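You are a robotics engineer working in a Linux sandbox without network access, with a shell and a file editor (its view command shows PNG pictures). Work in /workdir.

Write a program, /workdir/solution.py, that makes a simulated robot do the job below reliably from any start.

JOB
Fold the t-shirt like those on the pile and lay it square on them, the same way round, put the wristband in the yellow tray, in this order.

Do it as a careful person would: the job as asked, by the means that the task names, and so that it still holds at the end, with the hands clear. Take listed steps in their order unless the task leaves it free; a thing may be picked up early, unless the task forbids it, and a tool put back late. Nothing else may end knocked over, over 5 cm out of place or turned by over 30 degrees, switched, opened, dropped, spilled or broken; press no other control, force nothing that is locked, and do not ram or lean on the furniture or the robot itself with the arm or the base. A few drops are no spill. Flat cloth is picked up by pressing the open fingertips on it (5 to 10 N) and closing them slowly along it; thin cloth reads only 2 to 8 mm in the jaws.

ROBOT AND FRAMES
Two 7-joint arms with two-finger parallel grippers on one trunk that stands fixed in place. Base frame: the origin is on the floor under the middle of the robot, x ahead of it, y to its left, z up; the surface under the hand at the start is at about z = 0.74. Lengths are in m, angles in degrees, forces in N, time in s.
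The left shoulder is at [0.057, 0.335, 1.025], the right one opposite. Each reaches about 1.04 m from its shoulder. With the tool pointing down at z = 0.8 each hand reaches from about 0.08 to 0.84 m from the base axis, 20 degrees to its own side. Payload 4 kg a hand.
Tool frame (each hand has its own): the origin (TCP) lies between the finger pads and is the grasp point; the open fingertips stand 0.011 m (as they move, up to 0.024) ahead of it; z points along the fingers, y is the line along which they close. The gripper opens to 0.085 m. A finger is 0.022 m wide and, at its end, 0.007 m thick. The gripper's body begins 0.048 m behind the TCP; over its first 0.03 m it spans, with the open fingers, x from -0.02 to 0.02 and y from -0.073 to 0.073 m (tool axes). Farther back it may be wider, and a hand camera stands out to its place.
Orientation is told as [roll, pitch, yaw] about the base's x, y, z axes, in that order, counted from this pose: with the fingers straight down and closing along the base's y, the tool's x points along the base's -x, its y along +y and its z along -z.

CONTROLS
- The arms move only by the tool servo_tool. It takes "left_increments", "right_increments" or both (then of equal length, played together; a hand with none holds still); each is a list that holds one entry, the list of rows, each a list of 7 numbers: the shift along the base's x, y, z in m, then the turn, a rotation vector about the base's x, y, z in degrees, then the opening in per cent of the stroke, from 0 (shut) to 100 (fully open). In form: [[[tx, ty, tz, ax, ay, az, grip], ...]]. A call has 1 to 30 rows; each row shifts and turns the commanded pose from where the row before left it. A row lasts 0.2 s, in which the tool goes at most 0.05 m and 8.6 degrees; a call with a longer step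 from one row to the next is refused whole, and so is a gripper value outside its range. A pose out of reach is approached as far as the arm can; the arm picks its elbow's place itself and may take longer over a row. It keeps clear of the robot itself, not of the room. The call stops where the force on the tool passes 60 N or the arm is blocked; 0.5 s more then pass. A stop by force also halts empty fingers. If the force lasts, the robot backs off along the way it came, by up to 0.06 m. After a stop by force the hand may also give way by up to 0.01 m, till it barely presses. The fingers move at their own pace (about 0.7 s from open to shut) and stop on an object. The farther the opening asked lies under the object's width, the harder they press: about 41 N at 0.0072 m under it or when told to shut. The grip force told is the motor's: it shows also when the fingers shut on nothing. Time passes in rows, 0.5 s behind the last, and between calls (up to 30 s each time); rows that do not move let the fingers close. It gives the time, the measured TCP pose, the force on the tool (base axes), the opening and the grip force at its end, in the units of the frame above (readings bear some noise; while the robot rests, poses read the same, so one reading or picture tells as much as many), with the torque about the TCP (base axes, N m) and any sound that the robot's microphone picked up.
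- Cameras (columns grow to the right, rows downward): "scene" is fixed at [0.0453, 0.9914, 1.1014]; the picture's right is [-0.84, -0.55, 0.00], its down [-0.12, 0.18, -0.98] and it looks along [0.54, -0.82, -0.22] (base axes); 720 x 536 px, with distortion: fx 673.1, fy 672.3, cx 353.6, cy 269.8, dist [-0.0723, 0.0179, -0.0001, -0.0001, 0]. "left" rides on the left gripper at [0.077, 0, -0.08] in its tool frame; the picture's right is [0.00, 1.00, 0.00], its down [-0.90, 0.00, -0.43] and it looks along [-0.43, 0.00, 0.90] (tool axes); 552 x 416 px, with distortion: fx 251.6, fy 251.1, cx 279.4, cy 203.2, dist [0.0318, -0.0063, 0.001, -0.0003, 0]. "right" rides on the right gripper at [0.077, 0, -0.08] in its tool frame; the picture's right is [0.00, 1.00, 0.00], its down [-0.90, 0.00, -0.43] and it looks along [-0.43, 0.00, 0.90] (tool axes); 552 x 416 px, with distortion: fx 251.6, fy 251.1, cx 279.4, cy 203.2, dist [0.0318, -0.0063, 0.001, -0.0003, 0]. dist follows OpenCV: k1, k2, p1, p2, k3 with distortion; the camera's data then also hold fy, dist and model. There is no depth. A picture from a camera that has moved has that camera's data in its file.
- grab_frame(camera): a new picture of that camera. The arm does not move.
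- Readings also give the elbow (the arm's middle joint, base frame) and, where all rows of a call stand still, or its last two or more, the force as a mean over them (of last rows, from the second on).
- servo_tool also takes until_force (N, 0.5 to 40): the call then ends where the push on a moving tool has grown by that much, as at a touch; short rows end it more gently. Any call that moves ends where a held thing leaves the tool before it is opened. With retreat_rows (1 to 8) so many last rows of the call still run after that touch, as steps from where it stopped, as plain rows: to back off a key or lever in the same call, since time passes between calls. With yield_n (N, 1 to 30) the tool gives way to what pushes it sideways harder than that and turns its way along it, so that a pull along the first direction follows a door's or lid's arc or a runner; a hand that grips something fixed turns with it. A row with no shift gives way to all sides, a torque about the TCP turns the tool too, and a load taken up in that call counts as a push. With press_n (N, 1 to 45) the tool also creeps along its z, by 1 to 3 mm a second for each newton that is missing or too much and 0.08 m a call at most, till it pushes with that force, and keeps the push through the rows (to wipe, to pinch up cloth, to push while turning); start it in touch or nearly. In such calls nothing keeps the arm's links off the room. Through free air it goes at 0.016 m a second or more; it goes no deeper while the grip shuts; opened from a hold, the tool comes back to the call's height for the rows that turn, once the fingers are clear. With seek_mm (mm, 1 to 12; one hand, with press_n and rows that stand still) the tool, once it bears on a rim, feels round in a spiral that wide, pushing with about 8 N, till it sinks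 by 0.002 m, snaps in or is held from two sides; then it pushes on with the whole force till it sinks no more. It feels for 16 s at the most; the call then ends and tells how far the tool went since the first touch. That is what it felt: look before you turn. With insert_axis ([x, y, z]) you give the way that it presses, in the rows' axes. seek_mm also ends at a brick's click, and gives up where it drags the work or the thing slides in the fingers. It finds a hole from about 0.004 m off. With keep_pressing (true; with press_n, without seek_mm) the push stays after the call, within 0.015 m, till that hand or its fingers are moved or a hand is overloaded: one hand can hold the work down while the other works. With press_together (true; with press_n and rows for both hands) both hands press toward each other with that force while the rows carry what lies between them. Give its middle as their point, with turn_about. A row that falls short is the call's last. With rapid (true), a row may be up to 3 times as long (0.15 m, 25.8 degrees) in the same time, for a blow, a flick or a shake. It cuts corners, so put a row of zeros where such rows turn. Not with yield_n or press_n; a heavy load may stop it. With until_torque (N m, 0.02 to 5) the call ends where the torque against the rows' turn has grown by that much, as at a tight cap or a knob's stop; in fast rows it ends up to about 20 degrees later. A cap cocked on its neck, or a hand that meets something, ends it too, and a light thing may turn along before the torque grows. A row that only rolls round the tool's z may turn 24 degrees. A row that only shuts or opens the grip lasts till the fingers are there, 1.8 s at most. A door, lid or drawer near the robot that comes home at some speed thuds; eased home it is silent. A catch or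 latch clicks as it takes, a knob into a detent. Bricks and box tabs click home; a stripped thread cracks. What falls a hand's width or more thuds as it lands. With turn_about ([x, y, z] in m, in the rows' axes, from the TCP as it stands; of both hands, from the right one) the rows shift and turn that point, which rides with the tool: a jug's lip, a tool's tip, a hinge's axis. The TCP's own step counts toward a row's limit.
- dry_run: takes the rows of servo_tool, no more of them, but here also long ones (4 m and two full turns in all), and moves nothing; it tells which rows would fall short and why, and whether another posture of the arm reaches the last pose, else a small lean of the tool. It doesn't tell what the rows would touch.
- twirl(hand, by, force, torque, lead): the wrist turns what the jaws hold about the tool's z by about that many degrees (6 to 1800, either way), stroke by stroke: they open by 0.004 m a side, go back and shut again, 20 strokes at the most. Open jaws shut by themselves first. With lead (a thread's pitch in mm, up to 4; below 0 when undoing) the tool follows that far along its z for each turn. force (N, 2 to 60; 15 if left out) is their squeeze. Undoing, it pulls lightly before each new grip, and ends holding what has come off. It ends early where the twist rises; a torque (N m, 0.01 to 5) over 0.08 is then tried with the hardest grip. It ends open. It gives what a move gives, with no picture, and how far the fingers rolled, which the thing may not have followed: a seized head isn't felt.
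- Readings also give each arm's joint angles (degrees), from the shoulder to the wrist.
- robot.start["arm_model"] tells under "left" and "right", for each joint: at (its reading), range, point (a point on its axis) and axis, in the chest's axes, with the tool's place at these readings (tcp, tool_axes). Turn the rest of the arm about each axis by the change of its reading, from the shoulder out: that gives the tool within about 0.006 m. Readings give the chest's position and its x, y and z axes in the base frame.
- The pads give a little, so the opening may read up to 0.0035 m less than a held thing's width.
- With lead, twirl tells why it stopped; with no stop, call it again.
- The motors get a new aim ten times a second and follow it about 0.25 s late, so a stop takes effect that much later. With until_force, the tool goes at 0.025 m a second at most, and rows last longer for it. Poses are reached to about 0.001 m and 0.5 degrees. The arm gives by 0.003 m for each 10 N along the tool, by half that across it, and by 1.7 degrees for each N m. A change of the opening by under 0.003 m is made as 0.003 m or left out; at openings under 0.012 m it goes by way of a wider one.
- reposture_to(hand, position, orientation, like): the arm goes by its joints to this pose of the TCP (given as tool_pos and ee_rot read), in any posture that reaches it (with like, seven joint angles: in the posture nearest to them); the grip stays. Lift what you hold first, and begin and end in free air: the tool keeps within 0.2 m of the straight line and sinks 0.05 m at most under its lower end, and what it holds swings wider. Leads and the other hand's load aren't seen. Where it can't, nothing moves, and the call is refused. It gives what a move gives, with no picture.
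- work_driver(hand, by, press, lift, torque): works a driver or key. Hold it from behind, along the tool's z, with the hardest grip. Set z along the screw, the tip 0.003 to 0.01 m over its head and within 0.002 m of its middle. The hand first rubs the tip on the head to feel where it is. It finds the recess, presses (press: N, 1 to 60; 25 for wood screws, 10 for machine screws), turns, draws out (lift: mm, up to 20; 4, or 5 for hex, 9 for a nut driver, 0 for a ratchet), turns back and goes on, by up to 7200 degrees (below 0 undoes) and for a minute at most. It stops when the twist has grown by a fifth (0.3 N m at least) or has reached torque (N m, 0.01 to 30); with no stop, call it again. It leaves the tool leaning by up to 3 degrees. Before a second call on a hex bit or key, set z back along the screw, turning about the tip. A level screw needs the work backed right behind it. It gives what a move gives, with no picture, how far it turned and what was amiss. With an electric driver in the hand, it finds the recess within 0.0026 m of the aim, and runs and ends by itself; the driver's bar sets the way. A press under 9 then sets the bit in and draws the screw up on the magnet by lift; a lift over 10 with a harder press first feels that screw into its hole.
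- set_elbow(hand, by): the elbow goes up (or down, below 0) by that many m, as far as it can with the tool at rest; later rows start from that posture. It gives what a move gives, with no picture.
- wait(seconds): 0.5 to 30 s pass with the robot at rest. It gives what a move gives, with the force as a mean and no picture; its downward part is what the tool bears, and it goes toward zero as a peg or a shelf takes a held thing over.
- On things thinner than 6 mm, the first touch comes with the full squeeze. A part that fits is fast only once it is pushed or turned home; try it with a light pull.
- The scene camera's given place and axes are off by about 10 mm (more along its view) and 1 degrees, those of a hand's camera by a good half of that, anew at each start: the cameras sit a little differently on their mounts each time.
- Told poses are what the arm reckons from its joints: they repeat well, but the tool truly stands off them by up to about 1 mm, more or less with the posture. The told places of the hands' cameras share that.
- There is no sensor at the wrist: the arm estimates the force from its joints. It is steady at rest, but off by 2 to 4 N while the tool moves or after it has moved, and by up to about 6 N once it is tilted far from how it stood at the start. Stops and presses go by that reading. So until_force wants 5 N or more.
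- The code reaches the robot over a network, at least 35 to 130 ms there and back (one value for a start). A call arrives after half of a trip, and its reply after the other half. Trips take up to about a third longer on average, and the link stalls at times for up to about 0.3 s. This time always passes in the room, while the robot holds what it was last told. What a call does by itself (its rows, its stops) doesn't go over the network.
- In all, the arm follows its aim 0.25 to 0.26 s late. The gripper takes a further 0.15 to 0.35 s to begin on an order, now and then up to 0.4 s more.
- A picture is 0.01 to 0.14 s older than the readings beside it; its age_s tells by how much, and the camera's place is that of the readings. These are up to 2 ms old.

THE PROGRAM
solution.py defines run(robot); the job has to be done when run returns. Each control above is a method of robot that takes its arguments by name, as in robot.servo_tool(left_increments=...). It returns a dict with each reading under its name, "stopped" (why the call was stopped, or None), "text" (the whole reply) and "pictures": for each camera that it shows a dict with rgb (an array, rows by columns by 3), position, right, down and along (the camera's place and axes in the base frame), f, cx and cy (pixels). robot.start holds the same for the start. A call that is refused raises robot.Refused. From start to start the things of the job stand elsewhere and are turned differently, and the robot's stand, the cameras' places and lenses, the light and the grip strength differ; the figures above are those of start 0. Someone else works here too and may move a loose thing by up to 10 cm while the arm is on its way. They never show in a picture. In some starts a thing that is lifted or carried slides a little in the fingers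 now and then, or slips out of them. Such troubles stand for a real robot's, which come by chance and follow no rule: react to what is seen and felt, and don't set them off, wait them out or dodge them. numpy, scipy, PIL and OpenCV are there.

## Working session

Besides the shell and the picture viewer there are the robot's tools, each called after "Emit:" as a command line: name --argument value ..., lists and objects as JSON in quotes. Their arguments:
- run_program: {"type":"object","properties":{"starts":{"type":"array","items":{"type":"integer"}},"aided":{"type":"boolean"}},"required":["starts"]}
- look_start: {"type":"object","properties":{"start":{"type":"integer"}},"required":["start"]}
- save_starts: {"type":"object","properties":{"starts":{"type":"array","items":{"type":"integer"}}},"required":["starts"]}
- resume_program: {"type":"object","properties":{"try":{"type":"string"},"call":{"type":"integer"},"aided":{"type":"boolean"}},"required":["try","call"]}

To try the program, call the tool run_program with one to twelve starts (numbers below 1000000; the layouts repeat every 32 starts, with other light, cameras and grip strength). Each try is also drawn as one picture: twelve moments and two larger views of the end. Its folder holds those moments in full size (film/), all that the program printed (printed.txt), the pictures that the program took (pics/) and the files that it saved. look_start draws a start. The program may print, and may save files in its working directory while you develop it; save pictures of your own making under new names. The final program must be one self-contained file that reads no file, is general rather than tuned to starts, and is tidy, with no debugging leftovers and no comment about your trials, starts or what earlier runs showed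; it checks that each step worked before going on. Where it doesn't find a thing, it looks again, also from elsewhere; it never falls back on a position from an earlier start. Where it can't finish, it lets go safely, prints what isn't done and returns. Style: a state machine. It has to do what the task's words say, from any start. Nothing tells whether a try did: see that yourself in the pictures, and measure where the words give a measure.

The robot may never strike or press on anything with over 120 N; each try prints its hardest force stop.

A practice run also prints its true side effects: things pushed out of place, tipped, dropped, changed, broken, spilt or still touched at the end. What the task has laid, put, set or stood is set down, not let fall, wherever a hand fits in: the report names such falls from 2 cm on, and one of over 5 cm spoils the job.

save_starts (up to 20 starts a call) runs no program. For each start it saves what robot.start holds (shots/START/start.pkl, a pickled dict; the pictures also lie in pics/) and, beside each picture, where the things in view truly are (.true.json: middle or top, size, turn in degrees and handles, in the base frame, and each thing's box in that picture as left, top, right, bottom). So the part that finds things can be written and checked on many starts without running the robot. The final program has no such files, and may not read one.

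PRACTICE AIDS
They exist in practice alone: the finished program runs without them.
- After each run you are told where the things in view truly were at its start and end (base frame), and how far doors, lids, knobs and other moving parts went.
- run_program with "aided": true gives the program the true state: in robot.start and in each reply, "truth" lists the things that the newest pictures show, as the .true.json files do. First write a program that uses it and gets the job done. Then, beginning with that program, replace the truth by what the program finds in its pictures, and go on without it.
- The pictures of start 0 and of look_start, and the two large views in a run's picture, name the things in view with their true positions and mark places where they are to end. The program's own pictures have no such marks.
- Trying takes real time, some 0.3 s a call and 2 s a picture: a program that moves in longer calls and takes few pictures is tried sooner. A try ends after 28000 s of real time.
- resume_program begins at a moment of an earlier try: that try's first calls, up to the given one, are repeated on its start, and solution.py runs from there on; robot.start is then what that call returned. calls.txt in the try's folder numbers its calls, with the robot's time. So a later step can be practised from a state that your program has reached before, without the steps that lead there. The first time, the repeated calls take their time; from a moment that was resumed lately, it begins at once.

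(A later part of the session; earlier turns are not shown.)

View /workdir/view/a.png

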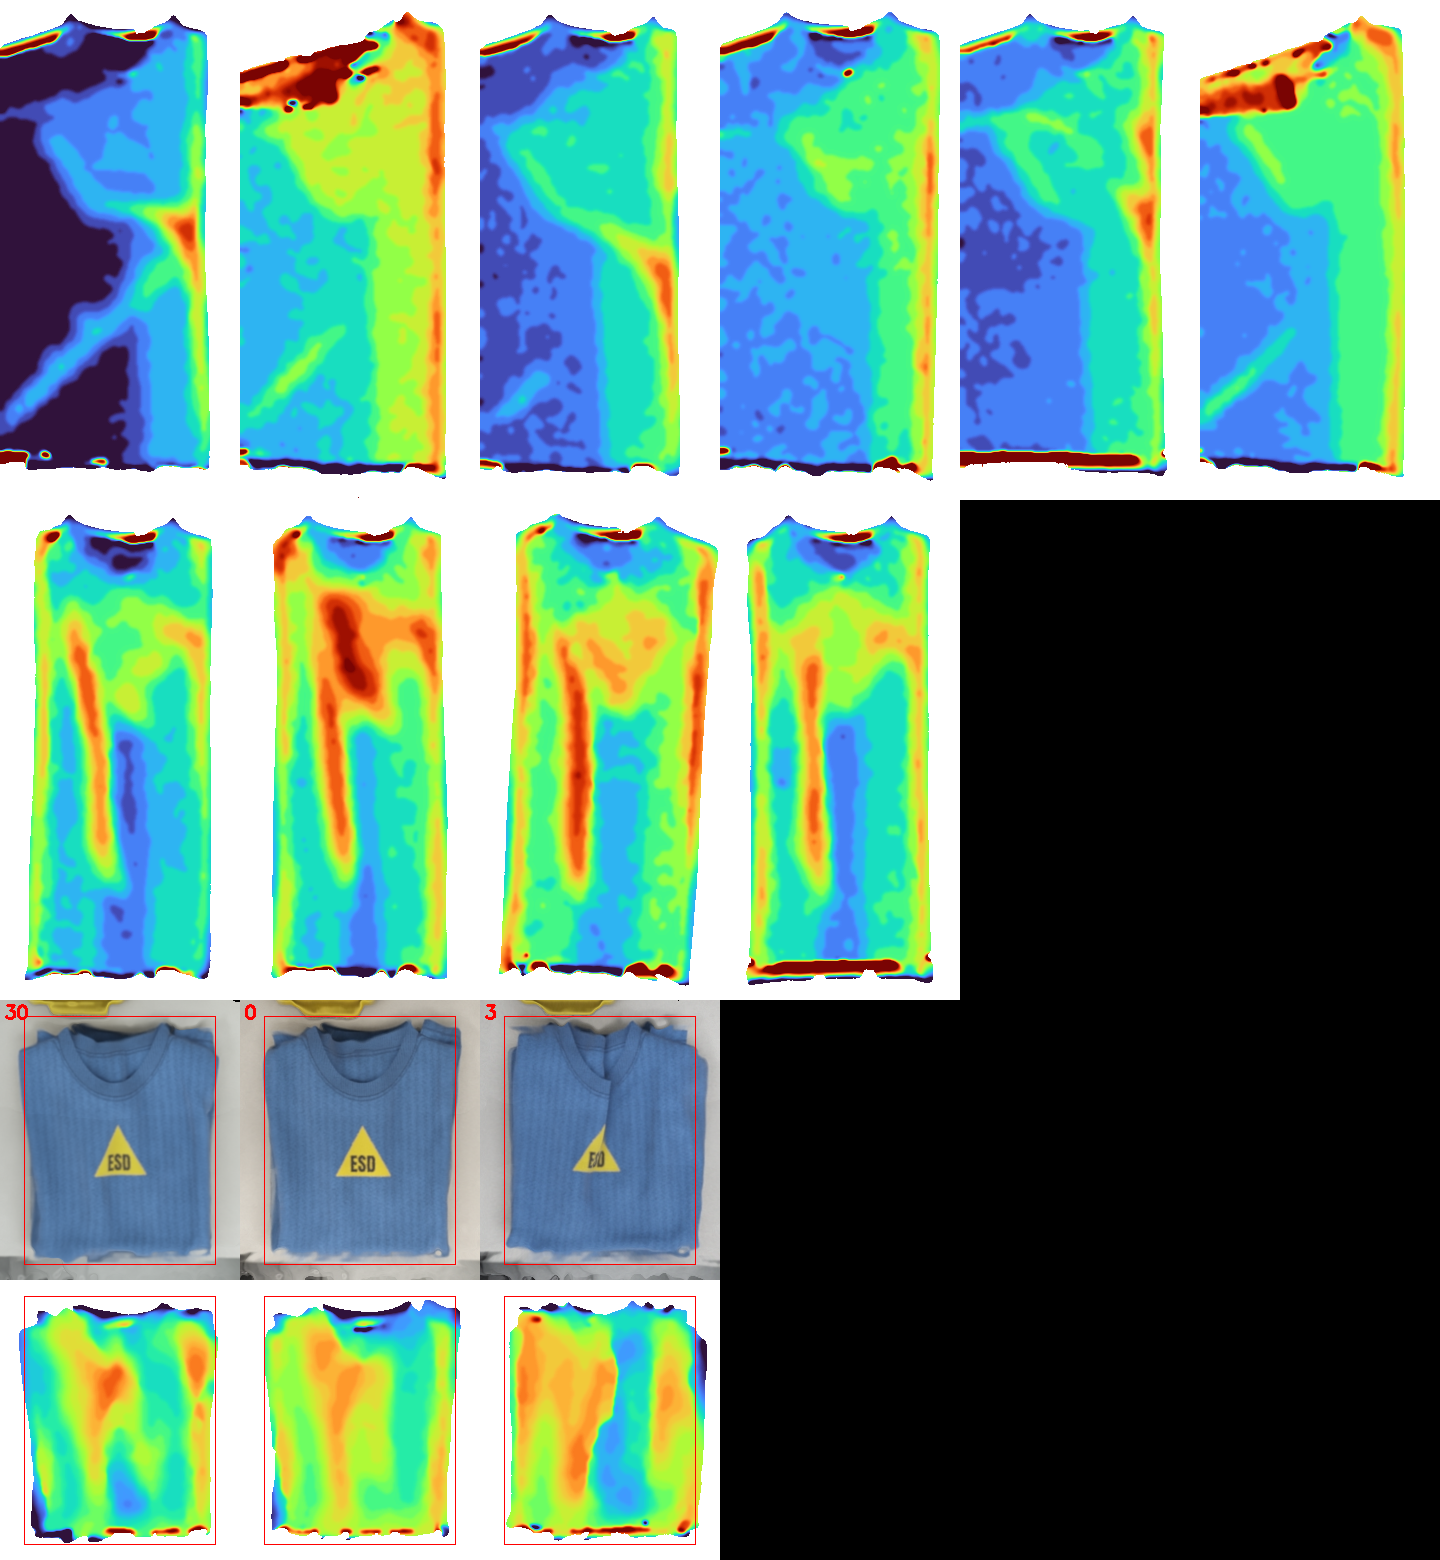

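```bash
cd /workdir; ls; ls runs | tail -20; wc -l src/*.py dev/*.py
```

```text
dev
pics
runs
shots
solution.py
src
start0
view
014_start8
015_start8
016_start0
016_start12
016_start13
016_start25
016_start30
016_start4
017_start0
017_start12
017_start13
017_start30
017_start4
017_start8
018_start0
018_start13
018_start3
018_start30
018_start6
018_start8
   59 src/a_head.py
  158 src/b_sight.py
  113 src/c_measure.py
  160 src/d_arms.py
  294 src/e_job.py
    3 dev/cfg.py
   58 dev/exp3.py
    7 dev/exp4.py
   29 dev/fake.py
   32 dev/fake2.py
   35 dev/hm.py
    7 dev/j.py
   48 dev/kin.py
   75 dev/ksim.py
   45 dev/lib0.py
  141 dev/lib1.py
   12 dev/mont.py
   10 dev/sn.py
   35 dev/tv.py
   31 dev/vis.py
   73 dev/wrap.py
 1425 total
```

```bash
cd /workdir; cat src/a_head.py src/b_sight.py
```

```text
"""Fold the t-shirt like those on the pile, lay it on them, then put the wristband in the yellow tray.

The shirt lies face down with its collar away from the robot. It is folded in three two-handed moves:
  1. its right side is carried right over, which turns it face up with one side folded under;
  2. it is lifted along the other fold line, so that the free side hangs, and laid down on that side;
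  3. the strip is lifted across its middle and laid on the pile, collar end first.
Each move is aimed from a fresh top view made by the hand cameras, and checked in the next one.
"""
import math

import cv2
import numpy as np
from scipy import ndimage
from scipy.optimize import least_squares
from scipy.spatial import cKDTree
from scipy.spatial.transform import Rotation

HANDS = ("left", "right")
SHOULDER = {"left": np.array([0.057, 0.335, 1.025]), "right": np.array([0.057, -0.335, 1.025])}
TABLE = 0.74            # height of the table top
CLOTH = 0.742           # height of flat cloth
PILE_TOP = 0.779        # height of the pile
TIP = 0.0245            # from the TCP to the ends of the shut fingers
WRIST = TIP + 0.309     # from the ends of the shut fingers to the wrist centre
STROKE = 0.085
BAND = 0.055            # width of the wristband
RELAY = np.array([0.56, 0.0])       # where the wristband is passed from one hand to the other
REST = {"left": np.array([0.5, 0.25, 1.1]), "right": np.array([0.5, -0.25, 1.1])}
POST = {0: (10, 18, 0, 70, 0, 92, -10), 20: (-3, 20, -20, 69, 7, 92, -16), 40: (-14, 23, -40, 69, 14, 93, -23), 60: (-23, 28, -60, 68, 24, 96, -31), 80: (-28, 37, -80, 68, 37, 102, -41), -40:(35,23,40,69,-14,93,3)}
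UP = np.array([0.0, 0.0, 1.0])


class Setback(Exception):
    """A step did not work out."""


def unit(vector):
    vector = np.asarray(vector, float)
    return vector / np.linalg.norm(vector)


class Frame:
    """A frame on the table: u runs along its heading, v to the left of that."""

    def __init__(self, origin, yaw):
        self.origin = np.array(origin[:2], float)
        self.yaw = yaw
        self.axes = np.array([[math.cos(yaw), math.sin(yaw)], [-math.sin(yaw), math.cos(yaw)]])

    def at(self, u, v, z=TABLE):
        return np.append(self.origin + np.array([u, v]) @ self.axes, z)

    def local(self, points):
        return (np.asarray(points)[..., :2] - self.origin) @ self.axes.T

    def moved(self, u, v, turn=0.0):
        return Frame(self.at(u, v), self.yaw + turn)


# ---------------------------------------------------------------------------------------------- sight

FINGERS = np.array([(240, 225), (322, 225), (345, 275), (385, 275), (552, 392), (552, 416), (0, 416), (0, 377),
                    (160, 275), (215, 275)], np.int32)      # where the shut gripper hides the picture
BLUE_LEVEL = 0.125
CELL = 0.002


class View:
    """One picture of a hand camera, as maps of how blue, yellow, red and light it is."""

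    def __init__(self, hand, picture, shut=True):
        self.hand = hand
        self.picture = picture
        rgb = cv2.GaussianBlur(picture["rgb"].astype(np.float32), (0, 0), 0.7)
        self.free = cv2.fillPoly(np.ones(rgb.shape[:2], np.uint8), [FINGERS] if shut else [], 0).astype(bool)
        pixels = rgb[self.free] + 2
        pale = pixels[np.ptp(np.log(pixels), axis=1) < 0.3]
        white = np.full(3, 200.0, np.float32)
        if len(pale) > 2000:
            white = np.median(pale[pale.sum(1) >= np.percentile(pale.sum(1), 60)], axis=0)
        red, green, blue = np.moveaxis(rgb / white, 2, 0)
        self.maps = {"blue": (blue - red) / (blue + red + 0.03),
                     "yellow": (np.minimum(red, green) - blue) / (green + blue + 0.1),
                     "red": (red - np.maximum(green, blue)) / (red + green + 0.1),
                     "light": (red + green + blue) / 3}
        self.matrix = np.array([[picture["f"], 0, picture["cx"]], [0, picture["fy"], picture["cy"]], [0, 0, 1]])

    def pose(self, mount):
        """The camera's place and axes, set right by its mount's shift and turn."""
        axes = np.column_stack([self.picture[name] for name in ("right", "down", "along")])
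        return self.picture["position"] + axes @ mount[:3], axes @ Rotation.from_rotvec(mount[3:]).as_matrix()

    def project(self, points, mount):
        place, axes = self.pose(mount)
        seen = (points - place) @ axes
        depth = np.maximum(seen[..., 2], 1e-3)
        x, y = seen[..., 0] / depth, seen[..., 1] / depth
        k1, k2, p1, p2, k3 = self.picture["dist"]
        r2 = x * x + y * y
        gain = 1 + r2 * (k1 + r2 * (k2 + r2 * k3))
        column = self.matrix[0, 0] * (x * gain + 2 * p1 * x * y + p2 * (r2 + 2 * x * x)) + self.matrix[0, 2]
        row = self.matrix[1, 1] * (y * gain + p1 * (r2 + 2 * y * y) + 2 * p2 * x * y) + self.matrix[1, 2]
        return np.where(r2 < 2.2, column, -9).astype(np.float32), np.where(r2 < 2.2, row, -9).astype(np.float32)

    def rays(self, pixels):
        flat = cv2.undistortPoints(pixels.reshape(-1, 1, 2).astype(float), self.matrix, np.array(self.picture["dist"]))
        return np.column_stack([flat.reshape(-1, 2), np.ones(len(pixels))])

    def ground(self, rays, mount, height):
        place, axes = self.pose(mount)
        along = rays @ axes.T
        return place[:2] + along[:, :2] * ((height - place[2]) / np.minimum(along[:, 2], -0.05))[:, None]

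    def cloth_edges(self):
        """Rays through edges between cloth and bare table, and through points just outside of them."""
        blue = self.maps["blue"]
        outlines, _ = cv2.findContours((blue > BLUE_LEVEL).astype(np.uint8), cv2.RETR_LIST, cv2.CHAIN_APPROX_NONE)
        pixels = np.vstack([np.zeros((0, 2), int)] + [line[::3, 0] for line in outlines if len(line) > 100])
        inner = cv2.erode(self.free.astype(np.uint8), np.ones((13, 13)), borderValue=0).astype(bool)
        pixels = pixels[inner[pixels[:, 1], pixels[:, 0]]].astype(float)

        def sample(image, at):
            return ndimage.map_coordinates(image, at.T[::-1], order=1)

        slope = np.column_stack([sample(ndimage.gaussian_filter(blue, 2, order=order), pixels)
                                 for order in ((0, 1), (1, 0))])
        outward = -slope / (np.linalg.norm(slope, axis=1, keepdims=True) + 1e-9)
        for _ in range(4):
            pixels = pixels + outward * np.clip((sample(blue, pixels) - BLUE_LEVEL) / 0.12, -0.7, 0.7)[:, None]
        bare = sample(self.maps["light"], pixels + 4 * outward) > 0.7
        along = outward[bare] @ np.array([[0, 1], [-1, 0]])
        return self.rays(pixels[bare]), self.rays(pixels[bare] + along)


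class TopView:
    """Several views laid together on a level plane; rows run along x and columns along y."""

    def __init__(self, views, mounts, height=CLOTH):
        xs, ys = np.arange(0.1, 1.1, CELL), np.arange(-0.95, 0.95, CELL)
        self.xy = np.stack(np.meshgrid(xs, ys, indexing="ij"), -1)
        points = np.dstack([self.xy, np.full(self.xy.shape[:2], height)])
        total = np.full(self.xy.shape[:2], 1e-9)
        self.maps = {name: np.zeros_like(total) for name in views[0].maps}
        for view in views:
            columns, rows = view.project(points, mounts[view.hand])
            place, _ = view.pose(mounts[view.hand])
            margin = cv2.distanceTransform(np.pad(view.free, 1).astype(np.uint8), cv2.DIST_L2, 3)[1:-1, 1:-1]
            weight = cv2.remap(np.clip((margin - 2) / 12, 0, 1), columns, rows, cv2.INTER_LINEAR)
            weight = weight * ((place[2] - height) / np.linalg.norm(points - place, axis=2)) ** 16
            total += weight
            for name, image in view.maps.items():
                self.maps[name] += weight * cv2.remap(image, columns, rows, cv2.INTER_LINEAR)
        self.seen = total > 1e-6
        self.maps = {name: image / total for name, image in self.maps.items()}

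    def patches(self, mask, least_area):
        """The connected parts of a mask, with their holes filled, largest first."""
        mask = ndimage.binary_opening(ndimage.binary_fill_holes(mask), iterations=1)
        labels, count = ndimage.label(mask)
        areas = np.bincount(labels.ravel(), minlength=count + 1)[1:] * CELL ** 2
        return [labels == index + 1 for index in np.argsort(-areas) if areas[index] >= least_area]

    def cloths(self):
        blue = ndimage.binary_opening(self.maps["blue"] > BLUE_LEVEL, iterations=1)
        return self.patches(blue, 0.04)

    def whole(self, mask):
        """Whether all round a patch was in view."""
        rim = ndimage.binary_dilation(mask, iterations=3) & ~mask
        return self.seen[rim].mean() > 0.99


def calibrate(views, shirt_points):
    """How each camera sits on its mount: the shift and turn that lay the flat shirt's edges in all views together."""
    spread = np.tile([0.006] * 3 + [math.radians(0.6)] * 3, 2)
    shirt = cKDTree(shirt_points[::7])

    def mounts(guess):
        return dict(zip(HANDS, (guess * spread).reshape(2, 6)))

    def laid(guess, which):
        return [view.ground(rays[which], mounts(guess)[view.hand], CLOTH) for view, rays in zip(views, edges)]

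    edges = []
    for view in views:
        rays = view.cloth_edges()
        near = shirt.query(view.ground(rays[0], np.zeros(6), CLOTH))[0] < 0.025
        edges.append([part[near] for part in rays])
    guess = np.zeros(12)
    for reach in (0.035, 0.02, 0.01, 0.006):
        points = laid(guess, 0)
        ways = [ahead - here for ahead, here in zip(laid(guess, 1), points)]
        ways = np.vstack(ways)
        ways /= np.linalg.norm(ways, axis=1, keepdims=True)
        owner = np.concatenate([np.full(len(part), index) for index, part in enumerate(points)])
        points = np.vstack(points)
        pairs = []
        for index in np.unique(owner):
            own, others = np.flatnonzero(owner == index), np.flatnonzero(owner != index)
            pairs.append(np.column_stack([others, own[cKDTree(points[own]).query(points[others])[1]]]))
        first, second = np.vstack(pairs).T
        gap = points[first] - points[second]
        match = ((np.linalg.norm(gap, axis=1) < reach) & ((ways[first] * ways[second]).sum(1) > 0.95)
                 & (np.abs((gap * ways[second]).sum(1)) < 0.006))
        first, second = first[match], second[match]
        if len(first) < 200:
            raise Setback("too little of the shirt's outline is in view")
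        across = ways[second] @ np.array([[0, 1], [-1, 0]])

        def misfit(trial):
            places = np.vstack(laid(trial, 0))
            return np.concatenate([((places[first] - places[second]) * across).sum(1), trial * 0.003])

        guess = least_squares(misfit, guess, loss="soft_l1", f_scale=reach / 5).x
    return mounts(guess)
```

```bash
cd /workdir; cat src/c_measure.py src/d_arms.py
```

```text
# ---------------------------------------------------------------------------------------------- measuring

def outline_of(top, mask):
    grown = ndimage.binary_dilation(mask)
    return top.xy[grown & ~mask]


def edge_line(points, start, end, side):
    """The line v = offset + slope * u along the left (side 1) or right (side -1) edge of an outline."""
    places = []
    for u in np.arange(start, end, 0.01):
        cut = points[np.abs(points[:, 0] - u) < 0.004, 1]
        if len(cut):
            places.append((u, side * np.max(side * cut)))
    if len(places) < 8:
        raise Setback("an edge of the cloth is missing in the picture")
    u, v = np.array(places).T
    return least_squares(lambda line: line[0] + line[1] * u - v, [np.median(v), 0], loss="cauchy", f_scale=0.003).x


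def centred(frame, outline, start, end):
    """The frame turned and shifted onto the middle line between an outline's two sides, and their distance."""
    for _ in range(2):
        left, right = (edge_line(frame.local(outline), start, end, side) for side in (1, -1))
        offset, slope = (left + right) / 2
        frame = frame.moved(0, offset, math.atan(slope))
    return frame, (left - right) @ [1, (start + end) / 2]


def near_end(points, half_width):
    """Where an outline ends toward the robot, over its middle part."""
    cuts = [points[np.abs(points[:, 1] - v) < 0.005, 0] for v in np.linspace(-half_width, half_width, 15)]
    return float(np.median([cut.min() for cut in cuts if len(cut)]))


def emblem_in(top, mask):
    """The middle of the yellow print on a shirt's front, or None."""
    prints = top.patches(mask & (top.maps["yellow"] > 0.15), 0.0012)
    return top.xy[prints[0]].mean(0) if prints else None


def band_in(top):
    """The middle of the red wristband, or None."""
    red = top.maps["red"] > 0.15
    for patch in top.patches(ndimage.binary_dilation(red, iterations=8), 0.003):
        middle, radius = cv2.minEnclosingCircle(top.xy[patch & red].astype(np.float32))
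        if 0.018 < radius < 0.05:
            return np.array(middle)
    return None


def tray_in(top):
    """The frame of the yellow tray, in its middle and heading across its short side, or None."""
    for patch in top.patches(top.maps["yellow"] > 0.25, 0.012):
        middle, sides, angle = cv2.minAreaRect(top.xy[patch].astype(np.float32))
        if max(sides) < 0.19 and top.whole(patch):
            heading = angle if sides[0] < sides[1] else angle + 90
            return Frame(middle, math.radians((heading + 90) % 180 - 90))
    return None


class FlatShirt:
    """The shirt as it lies spread out; its frame starts in the middle of the hem."""

    def __init__(self, top, mask, length):
        outline = outline_of(top, mask)
        start = Frame((outline[:, 0].max() - length, np.median(outline[:, 1])), 0.0)
        frame, self.width = centred(start, outline, 0.1, 0.36)
        self.frame = frame.moved(frame.local(outline)[:, 0].max() - length, 0)
        points = self.frame.local(outline)
        self.length = length
        upper = points[points[:, 0] > self.length / 2]
        tips = [upper[side * upper[:, 1] > np.max(side * upper[:, 1]) - 0.004].mean(0) for side in (1, -1)]
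        self.sleeve_tip = tips[1] * [1, -1]
        self.face_up = emblem_in(top, mask) is not None
        self.spread = abs(tips[0][1] + tips[1][1]) < 0.04 and tips[0][1] > 0.6 * self.width and top.whole(mask)


class Pile:
    """The folded shirts; their frame starts in the middle of the folded edge and heads for the collar."""

    def __init__(self, top, mask):
        outline = outline_of(top, mask)
        start = Frame((np.percentile(outline[:, 0], 2), np.median(outline[:, 1])), 0.0)
        frame, self.width = centred(start, outline, 0.04, 0.28)
        self.frame = frame.moved(near_end(frame.local(outline), 0.35 * self.width), 0)
        self.length = self.frame.local(outline)[:, 0].max()
        self.outline = outline
        self.emblem = emblem_in(top, mask)


class TurnedShirt:
    """The shirt face up with the side toward the pile folded under, and perhaps the other side too."""

    def __init__(self, top, mask, flat):
        self.outline = outline_of(top, mask)
        self.emblem = emblem_in(top, mask)
        if self.emblem is None:
            raise Setback("the shirt does not show its front")
        frame = Frame(self.emblem, 0.0)
        for _ in range(2):
            left, right = (edge_line(frame.local(self.outline), -0.4, -0.14, side) for side in (1, -1))
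            self.narrow = (left - right) @ [1, -0.27] < 0.68 * flat.width
            middle = (left + right) / 2 if self.narrow else left - [flat.width / 2, 0]
            frame = frame.moved(0, 0, math.atan2(-(middle @ [1, -0.36]), 0.36))
        points = frame.local(self.outline)
        self.frame = frame.moved(points[np.abs(points[:, 1]) < 0.11, 0].max() - flat.length, 0)
        points = self.frame.local(self.outline)
        self.hem = near_end(points, 0.1)
        self.left, self.right = (edge_line(points, 0.08, 0.62 if self.narrow or side < 0 else 0.38, side)
                                 for side in (1, -1))


# ---------------------------------------------------------------------------------------------- arms

def aim(azimuth, tilt=0.0):
    """Tool axes with the camera on the side of the azimuth and the fingers leaning that way (degrees)."""
    return Rotation.from_euler("ZY", [azimuth, -tilt], degrees=True).as_matrix() @ np.diag([1.0, -1.0, -1.0])


def turned(axes, about, degrees):
    return Rotation.from_rotvec(unit(about) * degrees, degrees=True).as_matrix() @ axes


def shortfall(opening):
    """By how much the fingertips stand back, at this opening, from where they are when shut."""
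    return 0.0571 - math.sqrt(0.0571 ** 2 - (opening / 2 - 0.0046) ** 2)


def wrist_of(tip, axes):
    return tip - WRIST * axes[:, 2]


def within_reach(hand, tip, axes):
    """The axes leant by the least that leaves the wrist neither too near to the shoulder nor too far from it."""
    distance = np.linalg.norm(tip - SHOULDER[hand])
    outward = (tip - SHOULDER[hand]) / distance
    angle = math.acos(np.clip(outward @ axes[:, 2], -1, 1))
    least, most = (math.acos(np.clip((distance ** 2 + WRIST ** 2 - span ** 2) / (2 * distance * WRIST), -1, 1))
                   for span in (0.285, 0.712))
    change = np.clip(angle, least, most) - angle
    return turned(axes, np.cross(outward, axes[:, 2]), math.degrees(change)) if change else axes


def upright(hand, tip, azimuth, wanted=0):
    """Tool axes at this azimuth, with the tilt nearest to the wanted one that the arm reaches and has room for."""
    inward = 1 if hand == "right" else -1
    for tilt in sorted(range(-40, 66), key=lambda value: abs(value - wanted)):
        wrist = wrist_of(tip, aim(azimuth, tilt))
        crowds_other_arm = inward * wrist[1] > 0.15 and wrist[0] < 0.45
        if 0.29 <= np.linalg.norm(wrist - SHOULDER[hand]) <= 0.705 and not crowds_other_arm:
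            return aim(azimuth, tilt)
    return aim(azimuth, 55)


def azimuth_of(hand, point):
    """The direction from the hand's shoulder to a point."""
    return math.degrees(math.atan2(point[1] - SHOULDER[hand][1], point[0] - SHOULDER[hand][0]))


def lean_for(hand, tip):
    """How far the fingers have to lean away from the shoulder to reach a point."""
    return math.degrees(math.asin(upright(hand, tip, azimuth_of(hand, tip))[2, 0]))


class Goal:
    """Where a hand's fingertips go, how it is turned and how far it opens; what is left out stays as it is."""

    def __init__(self, tip=None, axes=None, opening=None):
        self.tip = None if tip is None else np.array(tip, float)
        self.axes = axes
        self.opening = opening

    def after(self, before):
        return Goal(*(old if new is None else new for new, old in zip(vars(self).values(), vars(before).values())))


class Arms:
    """Moves the fingertips along straight lines between goals."""

    def __init__(self, robot):
        self.robot = robot
        self.reading = dict(robot.start)
        self.now = {hand: self.measured(hand) for hand in HANDS}

    def measured(self, hand):
        axes = Rotation.from_euler("xyz", self.reading[hand + "_ee_rot"], degrees=True).as_matrix()
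        axes = axes @ np.diag([-1.0, 1.0, -1.0])
        return Goal(self.reading[hand + "_tool_pos"] + TIP * axes[:, 2], axes, self.opening(hand))

    def opening(self, hand):
        return self.reading[hand + "_opening"]

    def tip(self, hand):
        return self.now[hand].tip.copy()

    def axes(self, hand):
        return self.now[hand].axes

    @staticmethod
    def row(before, after):
        shift = (after.tip - TIP * after.axes[:, 2]) - (before.tip - TIP * before.axes[:, 2])
        turn = Rotation.from_matrix(after.axes @ before.axes.T).as_rotvec(degrees=True)
        return [float(value) for value in (*shift, *turn, np.clip(100 * after.opening / STROKE, 0, 100))]

    def steps(self, start, goals, stride, rows):
        """The poses of both hands, row by row, from a start to the next goals."""
        ends = {hand: goals[hand].after(start[hand]) for hand in HANDS if hand in goals}
        rows = max([rows] + [math.ceil(np.linalg.norm(end.tip - start[hand].tip) / stride - 1e-6)
                             for hand, end in ends.items()])
        for count in range(rows, 120):
            poses = [start]
            for part in np.arange(1, count + 1) / count:
                pose = dict(start)
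                for hand, end in ends.items():
                    begin = start[hand]
                    tip = begin.tip + part * (end.tip - begin.tip)
                    turn = Rotation.from_matrix(end.axes @ begin.axes.T).as_rotvec()
                    axes = within_reach(hand, tip, Rotation.from_rotvec(part * turn).as_matrix() @ begin.axes)
                    pose[hand] = Goal(tip, axes, begin.opening + part * (end.opening - begin.opening))
                poses.append(pose)
            table = np.array([self.row(a[hand], b[hand]) for a, b in zip(poses, poses[1:]) for hand in ends])
            if np.linalg.norm(table[:, :3], axis=1).max() < 0.0495 and np.linalg.norm(table[:, 3:6], axis=1).max() < 8.5:
                return poses[1:]
        raise Setback("a move cannot be planned")

    def move(self, *waypoints, stride=0.045, per_call=30, **options):
        """Goes through waypoints, each a dict of a goal for each hand that moves and perhaps a least row count."""
        poses = [self.now]
        for goals in waypoints:
            poses += self.steps(poses[-1], goals, stride, goals.get("rows", 1))
        hands = [hand for hand in HANDS if any(hand in goals for goals in waypoints)]
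        calls = math.ceil((len(poses) - 1) / per_call)
        for batch in np.array_split(np.arange(1, len(poses)), calls):
            rows = {hand + "_increments": [[self.row(poses[i - 1][hand], poses[i][hand]) for i in batch]]
                    for hand in hands}
            reply = self.robot.servo_tool(**rows, **options)
            self.reading.update(reply)
            self.now = dict(poses[batch[-1]])
            astray = max(np.linalg.norm(self.measured(hand).tip - self.tip(hand)) for hand in hands)
            if reply["stopped"] or astray > (0.004 if "until_force" in options else 0.012):
                for hand in hands:
                    here = self.measured(hand)
                    self.now[hand] = Goal(here.tip, here.axes, self.now[hand].opening)
                raise Setback("a move ended early: %s" % (reply["stopped"] or "out of reach"))

    def feel(self, hand, tip, force):
        """Goes slowly toward a point, but only until the hand touches something."""
        try:
            self.move({hand: Goal(tip)}, stride=0.005, until_force=force)
        except Setback:
            pass

    def rise(self, height):
        low = {hand: Goal(self.tip(hand) * [1, 1, 0] + height * UP) for hand in HANDS if self.tip(hand)[2] < height - 0.02}
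        if low:
            self.move(low)

    def regroup(self, **postures):
        """Takes the hands to their resting places and the arms into known postures, which leave room for a move."""
        goals = {hand: Goal(REST[hand], aim(0), 0.0) for hand in postures}
        self.rise(0.9)
        if all(abs(self.reading[hand + "_joint angles"][6]) < 110 and self.reading[hand + "_joint angles"][5] > 0
               for hand in postures):
            self.move(goals)
        for hand, posture in postures.items():
            if np.abs(np.subtract(self.reading[hand + "_joint angles"], posture)).max() > 15:
                self.reading.update(self.robot.reposture_to(hand=hand, position=(REST[hand] + TIP * UP).tolist(),
                                                            orientation=[0, 0, 180], like=list(posture)))
                self.now[hand] = self.measured(hand)
        self.move(goals)
```

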